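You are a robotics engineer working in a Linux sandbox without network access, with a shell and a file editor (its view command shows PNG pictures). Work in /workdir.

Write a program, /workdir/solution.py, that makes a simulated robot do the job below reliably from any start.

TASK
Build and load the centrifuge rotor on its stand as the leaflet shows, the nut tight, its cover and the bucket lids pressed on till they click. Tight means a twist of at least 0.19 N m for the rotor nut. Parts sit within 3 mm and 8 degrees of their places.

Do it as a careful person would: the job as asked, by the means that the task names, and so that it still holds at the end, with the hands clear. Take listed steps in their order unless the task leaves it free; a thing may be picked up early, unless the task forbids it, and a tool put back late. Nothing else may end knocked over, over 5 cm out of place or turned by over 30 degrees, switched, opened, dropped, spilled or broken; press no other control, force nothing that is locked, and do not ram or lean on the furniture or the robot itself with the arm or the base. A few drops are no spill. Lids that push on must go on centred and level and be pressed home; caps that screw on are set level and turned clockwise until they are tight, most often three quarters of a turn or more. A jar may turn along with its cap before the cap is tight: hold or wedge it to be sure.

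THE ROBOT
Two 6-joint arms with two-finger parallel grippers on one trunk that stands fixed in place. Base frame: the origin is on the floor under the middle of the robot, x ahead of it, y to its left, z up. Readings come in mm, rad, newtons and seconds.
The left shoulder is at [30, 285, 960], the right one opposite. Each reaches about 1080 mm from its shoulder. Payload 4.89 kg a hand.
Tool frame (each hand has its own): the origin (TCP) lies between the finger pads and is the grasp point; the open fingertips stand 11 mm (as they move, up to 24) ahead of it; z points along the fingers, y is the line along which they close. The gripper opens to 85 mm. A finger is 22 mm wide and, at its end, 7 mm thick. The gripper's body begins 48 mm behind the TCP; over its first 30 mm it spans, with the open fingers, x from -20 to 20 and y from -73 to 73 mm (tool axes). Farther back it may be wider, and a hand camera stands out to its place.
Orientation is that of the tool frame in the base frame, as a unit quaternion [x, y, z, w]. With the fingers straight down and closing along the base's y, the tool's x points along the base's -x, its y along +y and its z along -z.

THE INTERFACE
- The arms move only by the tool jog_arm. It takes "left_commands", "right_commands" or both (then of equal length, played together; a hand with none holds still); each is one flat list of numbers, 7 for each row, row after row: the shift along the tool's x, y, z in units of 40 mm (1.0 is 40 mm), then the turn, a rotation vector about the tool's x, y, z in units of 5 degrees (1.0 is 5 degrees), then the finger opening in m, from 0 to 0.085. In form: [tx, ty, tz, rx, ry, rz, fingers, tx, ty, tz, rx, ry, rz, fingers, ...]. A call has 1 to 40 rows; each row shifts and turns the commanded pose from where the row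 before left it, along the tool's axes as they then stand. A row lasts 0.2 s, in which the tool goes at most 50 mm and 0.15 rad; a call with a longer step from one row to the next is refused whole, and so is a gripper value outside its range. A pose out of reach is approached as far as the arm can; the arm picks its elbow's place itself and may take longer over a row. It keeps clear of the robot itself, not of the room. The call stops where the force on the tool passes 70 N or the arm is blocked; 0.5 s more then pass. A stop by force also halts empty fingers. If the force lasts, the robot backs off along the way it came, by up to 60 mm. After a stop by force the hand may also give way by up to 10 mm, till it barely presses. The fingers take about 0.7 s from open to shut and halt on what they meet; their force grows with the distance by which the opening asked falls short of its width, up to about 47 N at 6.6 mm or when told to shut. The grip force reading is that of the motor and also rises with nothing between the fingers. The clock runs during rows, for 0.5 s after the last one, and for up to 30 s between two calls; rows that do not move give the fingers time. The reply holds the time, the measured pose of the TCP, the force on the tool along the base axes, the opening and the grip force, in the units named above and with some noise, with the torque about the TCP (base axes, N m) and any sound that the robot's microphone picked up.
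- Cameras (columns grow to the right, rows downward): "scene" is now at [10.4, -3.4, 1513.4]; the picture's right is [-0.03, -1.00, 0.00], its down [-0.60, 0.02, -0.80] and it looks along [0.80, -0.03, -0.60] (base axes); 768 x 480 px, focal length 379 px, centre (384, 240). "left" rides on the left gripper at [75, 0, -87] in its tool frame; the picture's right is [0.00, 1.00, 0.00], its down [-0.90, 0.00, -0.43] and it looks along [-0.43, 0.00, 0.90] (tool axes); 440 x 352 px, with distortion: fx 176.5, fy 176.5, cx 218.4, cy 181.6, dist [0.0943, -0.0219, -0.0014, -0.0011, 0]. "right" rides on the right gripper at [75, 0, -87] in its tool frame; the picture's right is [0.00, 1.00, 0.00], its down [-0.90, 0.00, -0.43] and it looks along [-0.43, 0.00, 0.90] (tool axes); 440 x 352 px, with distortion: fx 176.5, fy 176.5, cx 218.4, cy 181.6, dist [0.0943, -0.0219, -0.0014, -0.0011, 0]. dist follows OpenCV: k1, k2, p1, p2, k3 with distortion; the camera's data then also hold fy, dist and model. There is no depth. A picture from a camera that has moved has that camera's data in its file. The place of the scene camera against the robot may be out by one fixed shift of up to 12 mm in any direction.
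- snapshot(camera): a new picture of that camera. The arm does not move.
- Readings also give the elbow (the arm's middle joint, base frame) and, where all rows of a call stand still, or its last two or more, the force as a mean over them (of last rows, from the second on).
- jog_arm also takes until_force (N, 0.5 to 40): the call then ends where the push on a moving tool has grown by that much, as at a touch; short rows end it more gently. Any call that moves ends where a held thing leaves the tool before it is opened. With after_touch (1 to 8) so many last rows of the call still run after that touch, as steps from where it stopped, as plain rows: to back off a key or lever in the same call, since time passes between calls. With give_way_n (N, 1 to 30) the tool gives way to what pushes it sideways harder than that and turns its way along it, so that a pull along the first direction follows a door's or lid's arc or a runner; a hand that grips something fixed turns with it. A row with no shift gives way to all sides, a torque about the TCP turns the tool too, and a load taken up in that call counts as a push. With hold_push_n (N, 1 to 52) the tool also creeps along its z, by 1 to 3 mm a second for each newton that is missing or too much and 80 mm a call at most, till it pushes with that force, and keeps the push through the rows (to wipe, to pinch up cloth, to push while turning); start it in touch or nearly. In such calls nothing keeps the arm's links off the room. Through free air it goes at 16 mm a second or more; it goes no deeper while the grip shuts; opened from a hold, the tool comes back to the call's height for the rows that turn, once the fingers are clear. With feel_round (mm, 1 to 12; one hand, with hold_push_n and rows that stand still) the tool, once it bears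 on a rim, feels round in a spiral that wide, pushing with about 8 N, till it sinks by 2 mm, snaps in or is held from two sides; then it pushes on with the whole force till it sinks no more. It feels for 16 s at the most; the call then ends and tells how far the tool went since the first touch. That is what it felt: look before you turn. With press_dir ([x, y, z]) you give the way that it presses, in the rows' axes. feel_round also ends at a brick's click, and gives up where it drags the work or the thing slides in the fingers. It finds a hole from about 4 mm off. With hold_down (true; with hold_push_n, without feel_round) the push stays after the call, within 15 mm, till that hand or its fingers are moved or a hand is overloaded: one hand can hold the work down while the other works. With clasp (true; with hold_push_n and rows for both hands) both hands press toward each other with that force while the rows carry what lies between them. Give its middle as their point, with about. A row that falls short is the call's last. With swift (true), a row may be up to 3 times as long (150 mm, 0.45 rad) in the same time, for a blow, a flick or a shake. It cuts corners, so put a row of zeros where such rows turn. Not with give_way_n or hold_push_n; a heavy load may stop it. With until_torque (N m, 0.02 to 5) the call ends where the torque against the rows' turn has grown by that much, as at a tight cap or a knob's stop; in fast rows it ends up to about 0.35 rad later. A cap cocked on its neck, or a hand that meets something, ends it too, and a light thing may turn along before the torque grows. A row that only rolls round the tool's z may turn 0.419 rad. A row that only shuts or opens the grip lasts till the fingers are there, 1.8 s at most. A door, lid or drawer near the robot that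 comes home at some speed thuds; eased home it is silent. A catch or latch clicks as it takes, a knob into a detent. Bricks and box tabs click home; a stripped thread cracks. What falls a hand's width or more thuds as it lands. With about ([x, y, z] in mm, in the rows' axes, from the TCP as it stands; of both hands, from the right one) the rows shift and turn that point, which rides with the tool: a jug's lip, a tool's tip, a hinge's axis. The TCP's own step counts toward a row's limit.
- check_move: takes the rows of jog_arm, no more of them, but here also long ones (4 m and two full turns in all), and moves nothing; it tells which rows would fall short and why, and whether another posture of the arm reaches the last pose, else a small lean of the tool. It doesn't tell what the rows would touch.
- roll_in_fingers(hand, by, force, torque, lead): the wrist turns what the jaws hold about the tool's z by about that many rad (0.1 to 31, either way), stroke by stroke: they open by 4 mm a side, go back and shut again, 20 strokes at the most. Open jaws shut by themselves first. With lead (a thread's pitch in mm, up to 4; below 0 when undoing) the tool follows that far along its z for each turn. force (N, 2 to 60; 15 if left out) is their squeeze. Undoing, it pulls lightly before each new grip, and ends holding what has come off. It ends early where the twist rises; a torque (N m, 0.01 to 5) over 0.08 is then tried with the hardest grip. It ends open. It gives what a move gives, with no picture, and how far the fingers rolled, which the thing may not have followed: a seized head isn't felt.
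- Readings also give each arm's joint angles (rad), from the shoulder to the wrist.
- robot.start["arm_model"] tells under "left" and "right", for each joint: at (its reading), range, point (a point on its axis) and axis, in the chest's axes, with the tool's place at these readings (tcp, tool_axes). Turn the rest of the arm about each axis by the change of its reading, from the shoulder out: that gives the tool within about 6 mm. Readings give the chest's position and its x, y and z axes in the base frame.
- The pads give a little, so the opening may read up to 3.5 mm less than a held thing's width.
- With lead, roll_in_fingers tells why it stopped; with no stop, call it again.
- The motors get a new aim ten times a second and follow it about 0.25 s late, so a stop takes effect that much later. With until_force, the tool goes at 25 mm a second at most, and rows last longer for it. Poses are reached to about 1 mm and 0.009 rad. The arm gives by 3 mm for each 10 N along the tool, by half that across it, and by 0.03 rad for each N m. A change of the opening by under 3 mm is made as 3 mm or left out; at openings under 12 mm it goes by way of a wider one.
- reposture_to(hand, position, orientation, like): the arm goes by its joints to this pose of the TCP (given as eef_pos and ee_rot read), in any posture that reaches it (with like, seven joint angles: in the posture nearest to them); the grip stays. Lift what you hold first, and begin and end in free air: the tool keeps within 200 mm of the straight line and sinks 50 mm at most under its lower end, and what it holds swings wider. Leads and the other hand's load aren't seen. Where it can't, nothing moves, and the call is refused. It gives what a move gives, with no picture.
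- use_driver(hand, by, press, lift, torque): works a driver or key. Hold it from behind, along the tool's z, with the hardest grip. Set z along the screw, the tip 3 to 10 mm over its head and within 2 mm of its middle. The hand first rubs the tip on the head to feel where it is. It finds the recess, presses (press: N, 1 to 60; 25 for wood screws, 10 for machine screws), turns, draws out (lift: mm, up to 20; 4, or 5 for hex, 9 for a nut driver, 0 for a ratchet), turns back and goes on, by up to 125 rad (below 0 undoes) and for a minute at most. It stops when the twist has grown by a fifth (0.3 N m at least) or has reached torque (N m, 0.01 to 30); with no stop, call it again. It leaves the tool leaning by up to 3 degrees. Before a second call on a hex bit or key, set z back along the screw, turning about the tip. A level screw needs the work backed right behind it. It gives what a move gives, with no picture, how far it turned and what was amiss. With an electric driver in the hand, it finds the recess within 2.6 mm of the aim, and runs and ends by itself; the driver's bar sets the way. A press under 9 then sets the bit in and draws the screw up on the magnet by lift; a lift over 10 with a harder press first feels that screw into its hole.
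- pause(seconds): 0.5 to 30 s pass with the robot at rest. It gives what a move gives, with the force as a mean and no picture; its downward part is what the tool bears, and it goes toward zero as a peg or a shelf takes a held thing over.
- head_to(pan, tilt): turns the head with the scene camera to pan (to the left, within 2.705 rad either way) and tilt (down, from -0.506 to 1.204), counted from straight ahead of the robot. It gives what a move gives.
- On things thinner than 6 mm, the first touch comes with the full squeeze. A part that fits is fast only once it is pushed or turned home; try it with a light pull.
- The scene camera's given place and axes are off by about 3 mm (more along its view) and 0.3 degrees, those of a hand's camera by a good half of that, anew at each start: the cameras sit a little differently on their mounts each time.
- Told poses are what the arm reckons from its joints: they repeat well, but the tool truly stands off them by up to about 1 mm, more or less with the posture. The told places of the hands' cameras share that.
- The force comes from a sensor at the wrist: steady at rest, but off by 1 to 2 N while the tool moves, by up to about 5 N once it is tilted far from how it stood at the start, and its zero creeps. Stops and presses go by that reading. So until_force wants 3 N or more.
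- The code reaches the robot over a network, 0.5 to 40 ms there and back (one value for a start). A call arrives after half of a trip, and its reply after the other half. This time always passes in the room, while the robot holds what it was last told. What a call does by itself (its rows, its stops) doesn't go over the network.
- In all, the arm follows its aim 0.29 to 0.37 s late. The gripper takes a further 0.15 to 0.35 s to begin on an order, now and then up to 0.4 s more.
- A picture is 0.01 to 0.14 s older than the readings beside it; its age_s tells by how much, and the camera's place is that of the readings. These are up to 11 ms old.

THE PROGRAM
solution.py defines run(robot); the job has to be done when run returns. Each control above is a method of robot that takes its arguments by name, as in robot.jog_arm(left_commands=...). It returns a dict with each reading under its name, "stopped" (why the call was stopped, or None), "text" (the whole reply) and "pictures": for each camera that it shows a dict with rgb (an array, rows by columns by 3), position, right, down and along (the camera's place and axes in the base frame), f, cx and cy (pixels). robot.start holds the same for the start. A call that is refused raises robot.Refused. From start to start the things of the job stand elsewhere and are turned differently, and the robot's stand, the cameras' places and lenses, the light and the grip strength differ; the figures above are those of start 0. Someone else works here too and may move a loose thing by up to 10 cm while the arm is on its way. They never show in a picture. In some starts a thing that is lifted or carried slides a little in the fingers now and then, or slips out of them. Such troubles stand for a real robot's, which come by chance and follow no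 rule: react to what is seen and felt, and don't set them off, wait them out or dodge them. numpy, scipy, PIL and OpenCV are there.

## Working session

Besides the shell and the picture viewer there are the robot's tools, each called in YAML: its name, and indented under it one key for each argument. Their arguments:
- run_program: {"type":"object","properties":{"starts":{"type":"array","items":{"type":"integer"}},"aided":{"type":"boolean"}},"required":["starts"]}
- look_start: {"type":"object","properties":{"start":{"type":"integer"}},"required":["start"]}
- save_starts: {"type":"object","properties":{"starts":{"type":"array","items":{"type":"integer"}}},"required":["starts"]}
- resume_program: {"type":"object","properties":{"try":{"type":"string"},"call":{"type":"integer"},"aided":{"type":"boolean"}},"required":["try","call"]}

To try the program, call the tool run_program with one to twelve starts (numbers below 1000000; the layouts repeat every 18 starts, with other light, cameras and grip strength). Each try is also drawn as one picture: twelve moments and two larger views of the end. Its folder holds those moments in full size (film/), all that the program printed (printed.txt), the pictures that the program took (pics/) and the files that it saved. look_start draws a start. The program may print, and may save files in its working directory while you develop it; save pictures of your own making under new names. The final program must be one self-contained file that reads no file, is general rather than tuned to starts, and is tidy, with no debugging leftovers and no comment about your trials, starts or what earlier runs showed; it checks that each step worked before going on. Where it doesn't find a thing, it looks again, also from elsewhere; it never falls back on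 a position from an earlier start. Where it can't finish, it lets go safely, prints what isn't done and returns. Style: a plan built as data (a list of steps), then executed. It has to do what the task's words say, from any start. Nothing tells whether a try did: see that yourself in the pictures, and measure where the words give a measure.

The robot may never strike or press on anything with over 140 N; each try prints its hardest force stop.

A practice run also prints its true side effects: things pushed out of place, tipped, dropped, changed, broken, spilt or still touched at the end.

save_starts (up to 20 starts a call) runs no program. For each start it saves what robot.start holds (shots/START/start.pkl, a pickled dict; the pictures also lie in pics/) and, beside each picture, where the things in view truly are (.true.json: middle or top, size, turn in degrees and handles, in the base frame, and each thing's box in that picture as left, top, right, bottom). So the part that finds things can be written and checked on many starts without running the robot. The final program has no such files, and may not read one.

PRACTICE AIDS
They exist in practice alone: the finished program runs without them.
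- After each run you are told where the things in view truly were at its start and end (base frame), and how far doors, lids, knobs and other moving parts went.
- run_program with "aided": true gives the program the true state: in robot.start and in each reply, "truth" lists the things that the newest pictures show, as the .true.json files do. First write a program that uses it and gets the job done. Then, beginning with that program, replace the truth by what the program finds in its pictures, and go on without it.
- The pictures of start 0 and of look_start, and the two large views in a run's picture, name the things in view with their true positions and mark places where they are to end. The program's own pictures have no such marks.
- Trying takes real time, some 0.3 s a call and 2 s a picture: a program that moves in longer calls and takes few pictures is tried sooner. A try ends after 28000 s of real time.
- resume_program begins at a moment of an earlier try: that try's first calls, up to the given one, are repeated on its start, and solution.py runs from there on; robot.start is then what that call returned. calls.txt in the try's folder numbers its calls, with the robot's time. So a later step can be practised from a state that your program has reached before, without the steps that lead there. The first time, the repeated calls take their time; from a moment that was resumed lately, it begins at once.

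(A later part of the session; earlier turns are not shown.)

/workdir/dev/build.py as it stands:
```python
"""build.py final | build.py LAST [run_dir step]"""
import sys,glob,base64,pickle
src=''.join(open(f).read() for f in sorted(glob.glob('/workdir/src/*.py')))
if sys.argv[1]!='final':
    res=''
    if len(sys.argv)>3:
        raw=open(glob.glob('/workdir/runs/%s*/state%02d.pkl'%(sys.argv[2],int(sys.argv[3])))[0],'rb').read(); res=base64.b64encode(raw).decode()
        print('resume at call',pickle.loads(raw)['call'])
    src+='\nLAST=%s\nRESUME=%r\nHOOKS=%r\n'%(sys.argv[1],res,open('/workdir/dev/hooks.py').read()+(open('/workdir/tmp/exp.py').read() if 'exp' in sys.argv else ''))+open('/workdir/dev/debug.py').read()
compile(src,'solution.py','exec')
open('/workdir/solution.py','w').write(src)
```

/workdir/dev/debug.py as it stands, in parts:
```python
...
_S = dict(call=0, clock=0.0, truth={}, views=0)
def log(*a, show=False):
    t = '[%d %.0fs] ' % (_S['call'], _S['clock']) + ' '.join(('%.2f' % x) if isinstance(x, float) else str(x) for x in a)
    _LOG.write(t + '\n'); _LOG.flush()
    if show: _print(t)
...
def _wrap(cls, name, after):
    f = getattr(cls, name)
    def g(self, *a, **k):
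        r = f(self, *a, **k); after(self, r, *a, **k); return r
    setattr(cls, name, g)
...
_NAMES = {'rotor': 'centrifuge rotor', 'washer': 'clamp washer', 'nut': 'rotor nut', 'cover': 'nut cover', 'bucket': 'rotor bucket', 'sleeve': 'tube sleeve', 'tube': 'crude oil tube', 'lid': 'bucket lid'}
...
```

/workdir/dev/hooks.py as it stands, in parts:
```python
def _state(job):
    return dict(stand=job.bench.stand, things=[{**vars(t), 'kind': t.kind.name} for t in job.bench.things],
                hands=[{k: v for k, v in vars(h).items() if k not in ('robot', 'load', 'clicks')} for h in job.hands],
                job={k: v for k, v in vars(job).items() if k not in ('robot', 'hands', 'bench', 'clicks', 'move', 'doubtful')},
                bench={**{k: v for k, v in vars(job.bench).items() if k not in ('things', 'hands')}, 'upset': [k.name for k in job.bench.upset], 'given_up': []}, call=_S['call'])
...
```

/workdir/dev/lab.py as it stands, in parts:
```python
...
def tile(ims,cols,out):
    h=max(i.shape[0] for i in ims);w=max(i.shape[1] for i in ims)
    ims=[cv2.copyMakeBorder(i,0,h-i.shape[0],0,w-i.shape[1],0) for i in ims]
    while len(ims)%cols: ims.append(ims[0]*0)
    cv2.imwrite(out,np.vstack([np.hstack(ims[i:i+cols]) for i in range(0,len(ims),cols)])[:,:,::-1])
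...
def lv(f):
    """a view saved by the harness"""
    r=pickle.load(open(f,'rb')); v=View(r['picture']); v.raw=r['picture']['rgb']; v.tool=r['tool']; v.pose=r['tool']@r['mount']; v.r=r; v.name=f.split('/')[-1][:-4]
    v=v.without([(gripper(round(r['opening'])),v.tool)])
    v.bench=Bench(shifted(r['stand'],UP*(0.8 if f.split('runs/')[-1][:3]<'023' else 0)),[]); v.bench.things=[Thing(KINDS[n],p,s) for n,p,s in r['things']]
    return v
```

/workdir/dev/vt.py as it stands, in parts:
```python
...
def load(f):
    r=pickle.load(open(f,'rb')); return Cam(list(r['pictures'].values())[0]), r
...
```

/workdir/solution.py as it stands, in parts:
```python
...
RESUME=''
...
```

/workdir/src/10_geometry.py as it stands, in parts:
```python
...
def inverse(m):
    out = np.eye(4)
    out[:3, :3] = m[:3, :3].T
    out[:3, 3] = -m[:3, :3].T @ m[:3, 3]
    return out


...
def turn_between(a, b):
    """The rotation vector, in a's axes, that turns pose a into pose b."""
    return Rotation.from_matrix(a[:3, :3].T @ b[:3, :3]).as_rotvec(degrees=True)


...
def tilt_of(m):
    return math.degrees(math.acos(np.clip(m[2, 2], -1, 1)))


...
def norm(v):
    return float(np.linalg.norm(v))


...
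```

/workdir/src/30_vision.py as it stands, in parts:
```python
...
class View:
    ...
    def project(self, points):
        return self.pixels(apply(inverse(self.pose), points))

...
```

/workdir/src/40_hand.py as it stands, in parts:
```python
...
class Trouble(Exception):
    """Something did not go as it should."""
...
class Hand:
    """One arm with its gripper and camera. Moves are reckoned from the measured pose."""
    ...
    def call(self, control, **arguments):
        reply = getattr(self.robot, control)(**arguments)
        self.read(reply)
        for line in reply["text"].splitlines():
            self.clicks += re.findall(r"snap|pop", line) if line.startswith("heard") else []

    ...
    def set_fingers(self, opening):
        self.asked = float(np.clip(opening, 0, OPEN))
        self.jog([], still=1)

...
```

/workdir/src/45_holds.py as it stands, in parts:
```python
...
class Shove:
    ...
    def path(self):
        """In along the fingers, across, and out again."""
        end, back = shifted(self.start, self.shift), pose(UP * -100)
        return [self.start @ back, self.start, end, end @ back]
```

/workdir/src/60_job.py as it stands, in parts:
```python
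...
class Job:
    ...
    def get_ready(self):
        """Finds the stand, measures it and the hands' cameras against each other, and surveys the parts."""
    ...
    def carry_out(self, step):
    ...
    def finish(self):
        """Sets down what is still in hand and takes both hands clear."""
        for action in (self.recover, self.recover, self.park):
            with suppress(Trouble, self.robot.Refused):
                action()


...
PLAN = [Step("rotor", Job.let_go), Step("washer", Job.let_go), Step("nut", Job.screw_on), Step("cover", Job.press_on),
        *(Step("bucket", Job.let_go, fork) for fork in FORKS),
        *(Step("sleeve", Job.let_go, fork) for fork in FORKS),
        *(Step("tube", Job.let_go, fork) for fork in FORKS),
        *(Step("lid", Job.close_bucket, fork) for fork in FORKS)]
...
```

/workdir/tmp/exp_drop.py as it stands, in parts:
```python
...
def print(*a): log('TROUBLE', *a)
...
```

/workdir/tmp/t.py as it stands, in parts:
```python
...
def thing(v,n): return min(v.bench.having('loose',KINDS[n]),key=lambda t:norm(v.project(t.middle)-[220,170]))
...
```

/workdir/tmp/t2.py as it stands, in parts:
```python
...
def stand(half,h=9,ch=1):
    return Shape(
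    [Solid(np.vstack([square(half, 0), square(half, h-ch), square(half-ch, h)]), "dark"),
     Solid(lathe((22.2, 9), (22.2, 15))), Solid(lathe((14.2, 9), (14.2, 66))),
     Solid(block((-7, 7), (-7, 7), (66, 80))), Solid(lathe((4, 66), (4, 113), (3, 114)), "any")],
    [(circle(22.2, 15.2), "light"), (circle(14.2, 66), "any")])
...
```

```bash
cd /workdir && ls; ls runs | tail -20; ls start0 start0/pics; cat dev/lab.py; cat dev/v.py; cat dev/debug.py; cat dev/hooks.py
```

```text
dev
old
pics
runs
shots
solution.py
src
start0
tmp
026_start3
026_start6
026_start8
027_start0
027_start10
027_start11
027_start12
027_start13
027_start4
027_start5
027_start9
028_start6
029_start14
029_start15
029_start16
029_start17
029_start2
029_start3
029_start8
029_start9
start0:
pics

start0/pics:
000_left.json
000_left.png
000_right.json
000_right.png
000_scene.json
000_scene.png
import glob,pickle,sys
exec(''.join(open(f).read() for f in sorted(glob.glob('/workdir/src/*.py'))),globals())
np.set_printoptions(suppress=True,precision=2,linewidth=170)
def tile(ims,cols,out):
    h=max(i.shape[0] for i in ims);w=max(i.shape[1] for i in ims)
    ims=[cv2.copyMakeBorder(i,0,h-i.shape[0],0,w-i.shape[1],0) for i in ims]
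    while len(ims)%cols: ims.append(ims[0]*0)
    cv2.imwrite(out,np.vstack([np.hstack(ims[i:i+cols]) for i in range(0,len(ims),cols)])[:,:,::-1])
def loadv(f):
    r=pickle.load(open(f,'rb')); v=View(list(r['pictures'].values())[0]); v.r=r
    if 'p' in r:
        v.tool=pose(r['p']); v.tool[:3,:3]=r['R']; v.opening=r['opening']
        if 'gripper' in globals(): v.free=1-v.mask(gripper(round(v.opening)),v.tool,3)
    return v
def show(v,items,size=440,half=None,centre=None,label='',flip=True,gain=190):
    pts=[edge_points(v,s,a) for s,a in items]
    allp=np.vstack([p[1] for p in pts]) if pts else np.zeros((0,2))
    if centre is None: centre=(allp.min(0)+allp.max(0))/2 if len(allp) else v.centre
    if half is None: half=np.ptp(allp,axis=0).max()/2+8 if len(allp) else 200
    sc=size/2/half*(-1 if flip else 1)
    M=np.array([[sc,0,size/2-centre[0]*sc],[0,sc,size/2-centre[1]*sc]])
    src=v.rgb*gain; src=src+(1-v.free[...,None])*np.array([30,0,30])
    im=cv2.warpAffine(src.clip(0,255).astype(np.uint8),M,(size,size),flags=cv2.INTER_CUBIC)
    for P,px,n,t in pts:
        if not len(px): continue
        o,s=find_edges(v,px,n,t,1.5)
        for q,oo,ss in zip(px,o,s):
            cv2.circle(im,tuple(np.rint((M[:,:2]@q+M[:,2])*4).astype(int)),4,(0,255,0) if abs(oo)<.9 and ss>.015 else (255,0,0),-1,shift=2)
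    cv2.putText(im,label,(4,14),0,0.45,(255,255,0),1)
    return im
def dimfit(make,d0,views,place,spread,spans=(2,1.5,1.5,1.5),start=None,dspread=2.0,verbose=True):
    """coordinate-free dims fit: make(dims)->Shape; place(x)->[(view,cam,at)]"""
    d=np.array(d0,float); x=np.zeros(len(spread)) if start is None else np.array(start,float); spread=np.array(spread,float)
    for span in spans:
        S=make(d); Sd=[make(d+0.1*e) for e in np.eye(len(d))]
        rows=[];ms=[];ws=[]
        L=place(x); Lx=[place(x+0.01*e) for e in np.eye(len(x))]
        for i,(v,cam,at) in enumerate(L):
            v.pose=cam; P,px,n,t=edge_points(v,S,at,1.0)
            if not len(P): continue
            o,s=find_edges(v,px,n,t,span)
            J=[((v.pixels(apply(inverse(l[i][1])@l[i][2],P))-px)*n).sum(-1)/.01 for l in Lx]
            for S2 in Sd:
                P2,px2,n2,t2=edge_points(v,S2,at,0.5)
                dd=np.linalg.norm(P[:,None]-P2[None],axis=-1); k=dd.argmin(1)
                J.append(np.where(dd.min(1)<1.5,((px2[k]-px)*(n+n2[k])/2).sum(-1),0).clip(-.4,.4)/.1)
            rows.append(np.stack(J,-1));ms.append(-o);ws.append(np.clip((s-.008)/.04,0,1))
        J=np.vstack(rows);m=np.concatenate(ms);w0=np.concatenate(ws); ch=np.zeros(J.shape[1])
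        pr=np.r_[spread,np.full(len(d),dspread)]
        for _ in range(6):
            w=w0/(1+((m+J@ch)/.6)**2)**2/.25
            ch=-np.linalg.solve(J.T@(J*w[:,None])+np.diag(pr**-2),J.T@(w*m)+np.r_[x,d-d0]/pr**2)
        x=x+ch[:len(x)];d=d+ch[len(x):]; r=m+J@ch; g=(abs(r)<.9)&(w0>.2)
    if verbose: print('dims',d,'x',x,'sup %.2f rms %.2f'%(g.mean(),np.sqrt((r[g]**2).mean())))
    return d,x
def fingercal(views,rot=(0,0,0)):
    keep=[v.free for v in views]
    for v in views: v.free=np.zeros_like(v.free); v.free[200:252]=1
    f=fit_edges(lambda x:[(v,v.told@pose(x,rot),FINGERTIPS,v.tool) for v in views],[3,3,3],(6,4,3,2,1.5))
    for v,k in zip(views,keep): v.free=k
    return pose(f.values,rot),f
def loaddata(d):
    data,truth=pickle.load(open(d+'/data.pkl','rb')); V={}
    for k,r in data.items():
        v=View(list(r['pictures'].values())[0]); v.raw=list(r['pictures'].values())[0]['rgb']; v.name=k
        if 'p' in r:
            v.tool=pose(r['p']); v.tool[:3,:3]=r['R']; v.opening=r['opening']; v.free=1-v.mask(gripper(round(v.opening)),v.tool,3)
        V[k]=v
    return V,truth
NAMES={'rotor':'centrifuge rotor','washer':'clamp washer','nut':'rotor nut','cover':'nut cover','bucket':'rotor bucket','sleeve':'tube sleeve','tube':'crude oil tube','lid':'bucket lid'}
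def remount(V,names):
    v=V[names[0]]; m0=inverse(v.tool)@v.told
    import copy
    w=copy.copy(v); w.free=np.zeros_like(v.free); w.free[200:252]=1; w.pose=m0
    sh,_=best_shift(w,FINGERTIPS,np.eye(4),grid((6,.75),(6,.75),(6,1.5)))
    m0=shifted(m0,-sh)
    f=fit_edges(lambda x:[(w,shifted(m0,x),FINGERTIPS,np.eye(4))],[3,3,3],(3,2,1.5))
    for k in names: V[k].pose=V[k].tool@shifted(m0,f.values)
    return f
def lv(f):
    """a view saved by the harness"""
    r=pickle.load(open(f,'rb')); v=View(r['picture']); v.raw=r['picture']['rgb']; v.tool=r['tool']; v.pose=r['tool']@r['mount']; v.r=r; v.name=f.split('/')[-1][:-4]
    v=v.without([(gripper(round(r['opening'])),v.tool)])
    v.bench=Bench(shifted(r['stand'],UP*(0.8 if f.split('runs/')[-1][:3]<'023' else 0)),[]); v.bench.things=[Thing(KINDS[n],p,s) for n,p,s in r['things']]
    return v
"""v.py run cols scale calls... : raw pictures (flipped) of saved views"""
import sys; sys.path.insert(0,'/workdir/dev')
from lab import *
d=glob.glob('/workdir/runs/%s*'%sys.argv[1])[0]; ims=[]
for c in sys.argv[4:]:
    crop=c.endswith('c'); c=int(c.rstrip('c'))
    v=lv(d+'/v%04d.pkl'%c); im=np.ascontiguousarray(v.raw[::-1,::-1]); sc=float(sys.argv[3])
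    if crop: im=im[60:236,110:330]; sc*=2
    im=cv2.resize(im,None,fx=sc,fy=sc,interpolation=cv2.INTER_CUBIC); cv2.putText(im,v.name,(4,14),0,0.45,(255,255,0),1); ims.append(im)
tile(ims,int(sys.argv[2]),'/workdir/tmp/a.png')


# ---- development harness (never part of the final program)
import pickle, base64, traceback, re as _re, time as _time
np.set_printoptions(suppress=True, precision=2, linewidth=200)
_print = print
def print(*a): log('TROUBLE', *a, show=True)
_LOG = open('log.txt', 'w')
_S = dict(call=0, clock=0.0, truth={}, views=0)
def log(*a, show=False):
    t = '[%d %.0fs] ' % (_S['call'], _S['clock']) + ' '.join(('%.2f' % x) if isinstance(x, float) else str(x) for x in a)
    _LOG.write(t + '\n'); _LOG.flush()
    if show: _print(t)
class _Robot:
    def __init__(s, r): s.r = r; s.start = r.start; s.Refused = r.Refused; s.last = None
    def __getattr__(s, name):
        f = getattr(s.r, name)
        def call(**k):
            rep = f(**k); _S['call'] += 1; s.last = rep
            _S['clock'] = rep.get('clock', _S['clock'])
            if rep.get('truth'): _S['truth'] = rep['truth']
            if name != 'snapshot':
                side = k.get('hand') or ('right' if 'right_commands' in k else 'left')
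                opts = {a: (np.round(b, 2).tolist() if isinstance(b, (list, float)) else b) for a, b in k.items() if 'commands' not in a}
                n = len(k.get(side + '_commands', [])) // 7
                extra = [l for l in rep['text'].split('\n') if not _re.match(r'(clock|left_|right_|chest|head pan|truth|\w+ joints allow)', l) and l.strip()]
                log('   ', name, side[0], n, opts, np.array(rep[side + '_eef_pos']), 'F', np.array(rep[side + '_wrist_force']), 'T', np.array(rep[side + '_wrist_torque']),
                    'o', rep[side + '_opening'], '|', _re.sub(r'; the commanded pose now lies.*?got', '', ' '.join(extra))[:400])
            return rep
        return call
def _wrap(cls, name, after):
    f = getattr(cls, name)
    def g(self, *a, **k):
        r = f(self, *a, **k); after(self, r, *a, **k); return r
    setattr(cls, name, g)
def _pose(m): return '%s yaw %.1f tilt %.1f' % (m[:3, 3], yaw_of(m), tilt_of(m))
_NAMES = {'rotor': 'centrifuge rotor', 'washer': 'clamp washer', 'nut': 'rotor nut', 'cover': 'nut cover', 'bucket': 'rotor bucket', 'sleeve': 'tube sleeve', 'tube': 'crude oil tube', 'lid': 'bucket lid'}
def _true(kind, at):
    ts = [t for t in _S['truth'] or [] if t['name'] == _NAMES[kind.name]]
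    if not ts: return ''
    c = apply(at, [0, 0, kind.height / 2])
    t = min(ts, key=lambda t: norm(c - t['centre']))
    return 'true-est %s dyaw %.1f tilt %s' % (t['centre'] - c, wrap(t['yaw'] - yaw_of(at), kind.period) if kind.period else 0, t['tilt'])
exec(HOOKS)
def run(robot):
    robot = _Robot(robot)
    first = 0
    if RESUME:
        st = pickle.loads(base64.b64decode(RESUME)); first = st['step']; _S['call'] = st['call']
        job = _restore(robot, st)
        _S['job'] = job
    else:
        job = _S['job'] = Job(robot)
    try:
        if 'experiment' in globals():
            for h in job.hands: h.read(robot.start)
            return experiment(job, robot, *job.hands)
        if not RESUME:
            job.get_ready()
            log('stand', _pose(job.bench.stand), [(t.kind.name, t.place[:2].round().tolist(), round(t.support, 2)) for t in job.bench.things])
        for k, step in list(enumerate(PLAN))[first:LAST]:
            pickle.dump({**_state(job), 'step': k}, open('state%02d.pkl' % k, 'wb'))
            log('STEP', k, step.part, step.fork)
            job.carry_out(step)
        pickle.dump({**_state(job), 'step': LAST}, open('state%02d.pkl' % LAST, 'wb'))
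        if LAST == 20: job.finish()
        log('END', show=True)
    except Exception as e:
        log('FAILED', k if 'k' in dir() else '', repr(e), show=True); log(traceback.format_exc())
def _state(job):
    return dict(stand=job.bench.stand, things=[{**vars(t), 'kind': t.kind.name} for t in job.bench.things],
                hands=[{k: v for k, v in vars(h).items() if k not in ('robot', 'load', 'clicks')} for h in job.hands],
                job={k: v for k, v in vars(job).items() if k not in ('robot', 'hands', 'bench', 'clicks', 'move', 'doubtful')},
                bench={**{k: v for k, v in vars(job.bench).items() if k not in ('things', 'hands')}, 'upset': [k.name for k in job.bench.upset], 'given_up': []}, call=_S['call'])
def _restore(robot, st):
    job = Job.__new__(Job); job.robot = robot; job.hands = []; job.clicks = []; job.lost_at = job.move = job.doubtful = None; vars(job).update(st['job'])
    for d in st['hands']:
        h = Hand.__new__(Hand); vars(h).update(d); h.robot = robot; h.load = None; h.clicks = job.clicks
        h.mirror = np.array([1, 1 if h.side == 'left' else -1, 1]); job.hands.append(h)
    job.bench = Bench(st['stand'], job.hands); vars(job.bench).update(st['bench']); job.bench.upset = {KINDS[n] for n in job.bench.upset}
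    job.bench.things = [Thing(**{**t, 'kind': KINDS[t['kind']]}) for t in st['things']]
    return job
def _look(self, v):
    p = self.robot.last['pictures'][self.side]; job = _S['job']
    pickle.dump(dict(picture=dict(p), tool=self.pose, mount=self.mount, opening=self.opening, side=self.side, grip=self.load and self.load.grip,
                     load=self.load and self.load.thing.kind.name, truth=self.robot.last.get('truth'), stand=job.bench.stand,
                     things=[(t.kind.name, t.pose, t.state) for t in job.bench.things]), open('v%04d.pkl' % _S['call'], 'wb'))
    log('  look', self.side)
_wrap(Hand, 'look', _look)
def _move(g):
    return g and '%s %s at %s tilt %.0f: h%.0f l%.0f -> %s tilt %.0f h%.0f l%.0f merit %.1f' % (g.hand.side, g.thing.kind.name, g.thing.middle.round(), tilt_of(g.thing.pose),
        heading_of(g.taking), lean_of(g.taking), g.goal[:3, 3].round(), tilt_of(g.goal), heading_of(g.setting), lean_of(g.setting), g.merit)
_wrap(Bench, 'next_move', lambda s, g, *a: log(' choose', _move(g)))
_wrap(Job, 'check_grip', lambda s, f, h, v, **k: log(' grip', (h.load.grip - inverse(h.load.hold.tool))[:3, 3], 'tilt %.1f' % (tilt_of(h.load.hold.tool @ h.load.grip)), 'sup', f.support, f.count, _true(h.load.thing.kind, h.pose @ h.load.grip)))
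_wrap(Bench, 'sight', lambda s, r, v, f=None, *a: log(' sight', r[0], 'sup', r[1], 'rotor', [round(wrap(yaw_of(t.pose), 90), 1) for t in s.having('fitted', KINDS['rotor'])], f and (f.kind.name, f.place - s.stand[:3, 3], _true(f.kind, shifted(f.pose, r[0])))))
_wrap(Job, 'lower', lambda s, r, h, seat: log(' lowered', r, float(s.height_over(h, seat))))
_wrap(Bench, 'take_in', lambda s, r, *a, **k: log(' seen', [(t.kind.name, t.middle[:2].round(1).tolist(), round(tilt_of(t.pose)), round(t.support, 2), round(t.weight, 1), _true(t.kind, t.pose)[9:]) for t in r]))
_wrap(Job, 'search', lambda s, r, kind: log(' SURVEY', [(t.state[0], t.middle[:2].round().tolist(), round(tilt_of(t.pose)), round(t.support, 2), round(t.weight, 1)) for t in s.bench.things if t.kind is kind and t.state != 'fitted'], 'missing', s.bench.missing(kind)))
_wrap(Job, 'study', lambda s, r, t: log(' studied', t.state, t.middle.round(), round(tilt_of(t.pose)), t.support, _true(t.kind, t.pose)))
_wrap(Bench, 'make_room', lambda s, g, *a: log(' choose ROOM', _move(g)))
def _result(s, r, step):
    seat = s.bench.seat(KINDS[step.part], step.fork)
    ts = [t for t in _S['truth'] if t['name'] == _NAMES[step.part] and norm(seat[:2, 3] - t['centre'][:2]) < 20]
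    log(' RESULT', step.part, step.fork, [(t['centre'][:2], t['foot_top_z'], t['yaw'], t['tilt']) for t in ts])
_wrap(Job, 'fit', _result)
_cal = calibrate
def calibrate(*a):
    r = _cal(*a); log(' calibrated', r[0][:3, 3], _pose(r[1]), 'sup', r[2]); return r
_wrap(Bench, 'shove_for', lambda s, g, t: log(' choose SHOVE', t.kind.name, (t.middle - s.stand[:3, 3]).round(), round(tilt_of(t.pose)), g and (g.hand.side, g.level, round(heading_of(g.start)), round(lean_of(g.start)), g.shift.round())))
```

```bash
cd /workdir && cat tmp/exp_drop.py; echo ------; cat tmp/exp.py; echo -----; cat dev/res.py; ls tmp | head -80
```

```text
import random
_D = dict(R=None, tried=0)
def print(*a): log('TROUBLE', *a)
_jog = Hand.jog
def _dropjog(self, poses, still=2, **o):
    poses = list(poses); job = _S['job']
    if self.load and _D['R'] and not o and self.load.goal[2, 3] > job.bench.stand[2, 3] + 20 and tilt_of(self.load.goal) < 5:
        seat = self.load.goal[:2, 3]
        near = [k for k, p in enumerate(poses) if norm(p[:2, 3] - seat) < _D['R'] and k > 2]
        if near and len(poses) > 8:
            k = near[0]; poses = (poses + [poses[-1]] * 4)[:k + 3][-40:] if k + 3 <= 40 else None
            if poses:
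                rows, last = [], self.pose
                for i, t in enumerate(poses):
                    rows += [*(inverse(last) @ t)[:3, 3] / 40, *turn_between(last, t) / 5, (self.load.hold.width + 8) / 1000 if i >= k - 1 else 0.0]; last = t
                self.call('jog_arm', **{self.side + '_commands': [float(v) for v in rows]})
                self.call('pause', seconds=1)
                load, self.load = self.load, None; self.set_fingers(0); self.load = load
                log('DROPPED', load.thing.kind.name, 'R', _D['R'], self.place - job.bench.stand[:3, 3]); _D['R'] = None; _D['dropped'] = load
                raise _Dropped()
    return _jog(self, poses, still, **o)
Hand.jog = _dropjog
class _Dropped(Exception): pass
def experiment(job, robot, L, R):
    rng = random.Random(round(sum(robot.start['left_eef_pos']) * 10) + SEED)
    job.get_ready(); B = job.bench; dead = set(); strays = []
    for k, step in enumerate(PLAN):
        kind = step.kind
        log('STEP', k, step.part, step.fork)
        if step.fork is not None and step.fork in dead: continue
        if k: _D['R'] = rng.choice([15, 30, 50, 70, 90, 120, 150])
        try:
            job.carry_out(step); _D['R'] = None; continue
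        except _Dropped: pass
        except Trouble as e: log('FAILED', k, e, show=True); return
        mv = _D['dropped']; mv.hand.load = None; B.forget(mv.thing); job.lost_at = mv.hand.place.copy(); job.move = None
        B.upset.add(kind); truth = {}
        for hand, heading, lean in ((L, -65, 38), (L, -20, 20), (R, 65, 38), (R, 10, 38))[::1 if mv.hand is L else -1]:
            hand.asked = OPEN; job.travel(hand, viewpoint(B.stand[:3, 3] + UP * 40, 290, heading, lean, 5)); hand.look()
            for t in _S['truth']:
                if t['name'] == _NAMES[kind.name]: truth[tuple(t['centre'])] = t
        known = [t.middle for t in B.things if t.kind is kind and t.state != 'unsure'] + strays
        new = [t for t in truth.values() if all(norm(np.array(t['centre']) - m) > 12 for m in known)]
        rel = [(np.array(t['centre']) - [820, 50, 900], t['tilt'], t['yaw']) for t in new]
        near = [r for r in rel if max(abs(r[0][:2])) < 105]
        log('LANDED', k, kind.name, step.fork, 'NEAR' if near else 'open', [(r[0].tolist(), r[1], r[2]) for r in rel])
        pickle.dump({**_state(job), 'step': k}, open('state%02d.pkl' % k, 'wb'))
        ok = False
        if not near and not (step.fork is None and None in dead):
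            try: job.carry_out(step); ok = True
            except Trouble as e: log('GAVEUP', k, e); job.finish()
        if not ok:
            dead.add(step.fork); strays += [r[0] + [820, 50, 900] for r in rel]; job.lost_at = None
            object.__setattr__(kind, 'count', kind.count - 1)
            B.forget(*[t for t in B.things if t.kind is kind and t.state != 'fitted' and not t.stands])
            if step.fork is not None and step.part == 'bucket': dead.discard(step.fork) if False else None
    log('END', show=True)
ATTEMPTS = 5
SEED = 1
------
def experiment(job, robot, L, R):
    B = job.bench
    for t in B.things: t.__dict__.setdefault('mishaps', 0)
    for name, lean, force, off in (('washer', 40, 4, 0), ('washer', 15, 4, 0), ('cover', 40, 4, 0), ('nut', 40, 3, 0), ('nut', 20, 3, 0)):
        t = B.having('loose', KINDS[name])[0]; hand = L
        tool = tool_pose((0, 0, 0), -20, lean); out = apply(tool, gripper(0).corners); low = out[out[:, 2] < out[:, 2].min() + .1].mean(0)
        way = np.array([-math.cos(math.radians(-20)), -math.sin(math.radians(-20)), 0])
        start = shifted(tool, t.place + UP * t.kind.height - low + way * 5)
        hand.asked = 0
        job.travel(hand, start @ pose(UP * -60)); hand.look(); log('BEFORE', name, _true(t.kind, t.pose), show=True)
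        hand.move(shifted(start, UP * 5), step=5)
        hand.move(shifted(start, UP * -5), step=1.5, still=0, until_force=3)
        hand.move(shifted(hand.pose, way * 24), step=2, still=0, hold_push_n=force, press_dir=[float(v) for v in -hand.pose[2, :3]])
        hand.move(hand.pose @ pose(UP * -60), step=10); hand.look(); log('AFTER', name, lean, _true(t.kind, t.pose), way * 24, show=True)
        c = [x for x in _S['truth'] if x['name'] == _NAMES[name]][0]['centre']; t.pose[:2, 3] = c[:2]
-----
import glob,re,sys,pickle,numpy as np
for d in sorted(glob.glob('/workdir/runs/%s*'%sys.argv[1])):
    L=open(d+'/log.txt').read().splitlines()
    want={'rotor':66,'washer':98,'nut':104.3,'cover':118,'bucket':22,'sleeve':62,'tube':27,'lid':90}
    bad=[];n=0;tw=''
    for l in L:
        m=re.search(r'RESULT (\w+) (\w+) (.*)',l)
        if m:
            n+=1; r=eval(m.group(3))
            if not r: bad.append(m.group(1)[0]+'?')
            elif abs(r[0][1][0]-900-want[m.group(1)])>1.5 or r[0][3]>3: bad.append((m.group(1),m.group(2),r[0]))
        if 'roll_in' in l and 'twist' in l: tw=l[l.index('|'):][:150]
    low=[float(l.split()[-1]) for l in L if ' lowered False' in l]
    sup=[float(re.search(r'sup (\S+)',l).group(1)) for l in L if '  grip ' in l]
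    print(d[14:],n,'snaps',sum('snap' in l for l in L if 'heard' in l),'bad',bad,'notlowered',low,'gripsup',np.sort(sup)[:3],'| shoves',sum('SHOVE' in l for l in L))
a.png
b.png
c.png
cover.py
det.py
e.py
e1.py
e2.py
e3.py
e4.py
e5.py
e6.py
exp.py
exp_drop.py
fall.pkl
fall.py
fall2.py
n1.py
n2.py
n3.py
o1
o1.txt
o2
o2.txt
onstand.py
pins.pkl
pins.py
pins.txt
pins2.py
pins3.py
pinsB.pkl
plan.py
pushmap.py
pushwhy.py
t.py
t1.py
t2.py
t3.py
t4.py
t5.py
t6.py
t7.py
t8.py
up.py
```

```bash
cd /workdir && grep -n "washer" runs/029_start15/log.txt | cut -c1-260 | head -30; ls pics shots | head -60; cat runs/029_start15/printed.txt | head
```

```text
30:[25 66s]  seen [('rotor', [704.3, 312.1], 0, 0.85, 9.1, '[ 0.75 -1.08  0.12] dyaw 0.0 tilt 0'), ('lid', [606.4, -81.1], 0, 0.83, 7.9, ''), ('lid', [699.4, -138.1], 0, 0.84, 7.3, ''), ('washer', [612.7, 159.8], 0, 1.0, 4.2, '[ 0.35 -0.78  0.01] dyaw 0.0 tilt
31:[25 66s] stand [820.37  50.41 900.05] yaw 0.3 tilt 0.0 [('sleeve', [799.0, -86.0], 0.99), ('bucket', [958.0, -384.0], 0.99), ('sleeve', [760.0, -278.0], 1.0), ('bucket', [894.0, -113.0], 0.94), ('bucket', [879.0, -292.0], 0.99), ('bucket', [841.0, -205.0], 
58:[42 103s] STEP 1 washer None
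59:[42 103s]  choose left washer at [613. 160. 903.] tilt 0: h-30 l0 -> [820.  50. 998.] tilt 0 h-30 l0 merit 32.9
62:[44 108s]  seen [('washer', [613.6, 158.7], 0, 1.0, 4.9, '[-0.6   0.33  0.34] dyaw 0.0 tilt 0')]
71:[51 119s] TROUBLE washer: it has slipped out of the fingers
75:[54 123s]  sight [-0.27 -0.7  -0.89] sup 0.16 rotor [0.9] ('washer', array([-1.07,  1.65, 97.97]), 'true-est [-144.02   95.65  -97.13] dyaw 0.0 tilt 180')
78:[56 127s]  seen [('lid', [606.5, -81.0], 0, 0.82, 7.8, ''), ('lid', [699.3, -137.9], 0, 0.83, 7.2, ''), ('cover', [596.8, -12.9], 0, 0.93, 3.8, '[ 0.21 -0.12 -0.46] dyaw 0.0 tilt 0'), ('nut', [670.3, 57.0], 0, 0.76, 5.3, '[-0.28 -0.01 -0.59] dyaw 0.0 tilt 0
80:[56 127s]  choose left washer at [675. 148. 903.] tilt 0: h-20 l0 -> [820.  50. 998.] tilt 0 h-30 l0 merit 32.6
83:[58 133s]  seen [('washer', [675.2, 146.5], 0, 1.0, 4.9, '[-0.18  0.51  0.33] dyaw 0.0 tilt 180')]
106:[76 160s]  sight [-0.32 -0.94 -0.85] sup 0.91 rotor [0.9] ('washer', array([ 0.47, -0.37, 97.89]), 'true-est [-0.52  0.9   0.91] dyaw 0.0 tilt 180')
107:[76 160s]  RESULT washer None [([820.0, 50.0], [998.0, 1004.0], 130.0, 180)]
pics:

shots:
0
1
10
11
12
13
14
15
16
17
2
3
4
5
6
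7
8
9
[51 119s] TROUBLE washer: it has slipped out of the fingers
[431 1084s] END
```

View /workdir/start0/pics/000_scene.png

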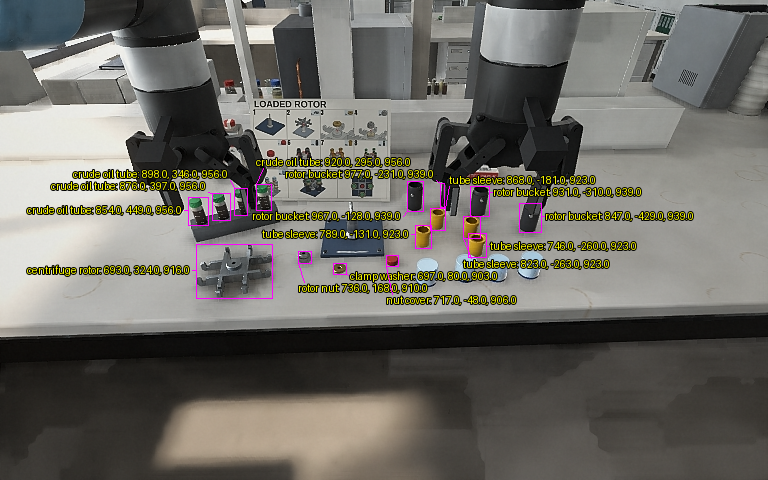

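```bash
cd /workdir && ls runs/029_start15/v00*.pkl | xargs -n1 basename | tr '\n' ' '; cat > tmp/w.py <<'E'
import sys; sys.path.insert(0,'/workdir/dev')
from lab import *
ims=[]
for c in (44,50,58,64,66,67,76):
    try: v=lv('/workdir/runs/029_start15/v%04d.pkl'%c)
    except Exception as e: print(c,e); continue
    t=[t for t in v.r['truth'] if t['name']=='clamp washer']
    if not t: continue
    p=v.project(np.array(t[0]['centre'],float)); h=34
    M=np.array([[-6,0,200+6*p[0]],[0,-6,200+6*p[1]]],float)
    im=cv2.warpAffine(v.raw,M,(400,400),flags=cv2.INTER_CUBIC); cv2.putText(im,'%d tilt %s'%(c,t[0]['tilt']),(4,14),0,0.5,(255,255,0),1); ims.append(im)
tile(ims,3,'/workdir/tmp/a.png')
E
python3 tmp/w.py
```

```text
v0006.pkl v0008.pkl v0010.pkl v0012.pkl v0014.pkl v0017.pkl v0019.pkl v0021.pkl v0023.pkl v0025.pkl v0027.pkl v0034.pkl v0036.pkl v0042.pkl v0044.pkl v0050.pkl v0054.pkl v0056.pkl v0058.pkl v0066.pkl v0068.pkl v0076.pkl v0078.pkl v0084.pkl v0086.pkl v0095.pkl v0097.pkl 64 [Errno 2] No such file or directory: '/workdir/runs/029_start15/v0064.pkl'
67 [Errno 2] No such file or directory: '/workdir/runs/029_start15/v0067.pkl'
```

View /workdir/tmp/a.png

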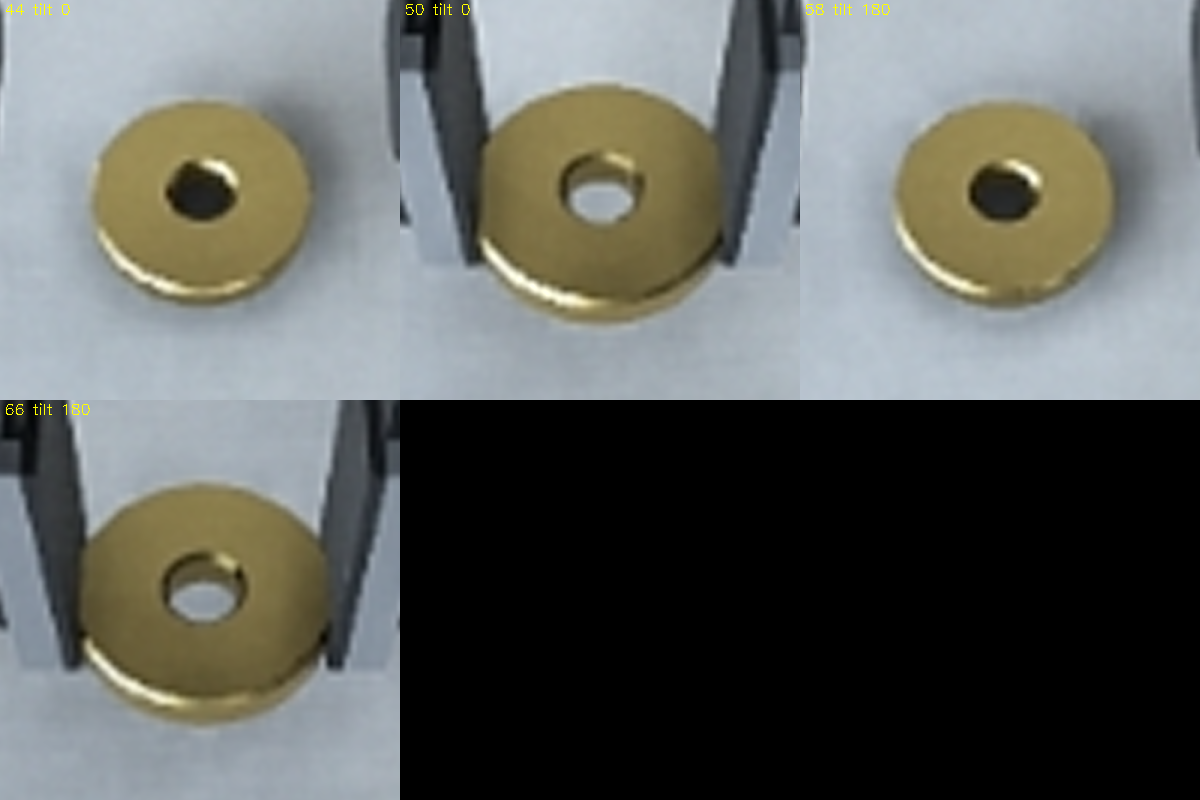

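```bash
cd /workdir && cp tmp/exp.py tmp/exp_drag.py && cat > tmp/exp.py <<'E'
import random
_D = dict(R=None, lost=None, known=[], told=set())
def print(*a): log('TROUBLE', *a)
_jog = Hand.jog
def _dropjog(self, poses, still=2, **o):
    poses = list(poses); job = _S['job']
    if self.load and _D['R'] and not o and self.load.goal[2, 3] > job.bench.stand[2, 3] + 20 and tilt_of(self.load.goal) < 5:
        seat = self.load.goal[:2, 3]
        near = [k for k, p in enumerate(poses) if norm((p @ self.load.grip)[:2, 3] - seat) < _D['R'] and k > 2]
        if near and len(poses) > 8 and near[0] + 3 <= 40:
            k = near[0]; poses = (poses + [poses[-1]] * 4)[:k + 3]
            rows, last = [], self.pose
            for i, t in enumerate(poses):
                rows += [*(inverse(last) @ t)[:3, 3] / 40, *turn_between(last, t) / 5, (self.load.hold.width + 8) / 1000 if i >= k - 1 else 0.0]; last = t
            self.call('jog_arm', **{self.side + '_commands': [float(v) for v in rows]})
            self.call('pause', seconds=1)
            load, self.load = self.load, None; self.set_fingers(0); self.load = load
            kind = load.thing.kind
            log('DROPPED', kind.name, 'R', _D['R'], self.place - job.bench.stand[:3, 3]); _D['R'] = None
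            _D.update(lost=kind, known=[t.middle for t in job.bench.things if t.kind is kind and t.state in ('loose', 'fitted')], told=set())
            raise Trouble('it has slipped out of the fingers')
    return _jog(self, poses, still, **o)
Hand.jog = _dropjog
def _stray(self, v):
    if _D['lost'] and not self.load:
        for t in self.robot.last.get('truth') or []:
            c = tuple(t['centre'])
            if t['name'] == _NAMES[_D['lost'].name] and c not in _D['told'] and all(norm(np.array(c) - m) > 12 for m in _D['known']):
                _D['told'].add(c); log('LANDED', _D['lost'].name, (np.array(c) - [820, 50, 900]).tolist(), t['tilt'], t['yaw'])
_wrap(Hand, 'look', _stray)
def experiment(job, robot, L, R):
    rng = random.Random(round(sum(robot.start['left_eef_pos']) * 10) + SEED)
    first = rng.choice(FIRSTS)
    if not RESUME: job.get_ready()
    for k, step in list(enumerate(PLAN))[START:]:
        pickle.dump({**_state(job), 'step': k}, open('state%02d.pkl' % k, 'wb'))
        log('STEP', k, step.part, step.fork)
        _D['R'] = rng.choice(RADII) if k >= first else None
        _D['lost'] = None
        t0 = _S['clock']
        try: job.carry_out(step)
        except Trouble as e:
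            log('GAVEUP', k, e, show=True); job.finish(); return
        if _D['lost']: log('RECOVERED', k, step.part, round(_S['clock'] - t0))
    job.finish()
    log('END', show=True)
ATTEMPTS = 8
SEED = 1
START = 0
FIRSTS = [1, 1, 2, 4, 8, 12, 15]
RADII = [45, 60, 75, 90, 110, 130]
E
python3 dev/build.py 20 exp && echo ok
```

```text
ok
```

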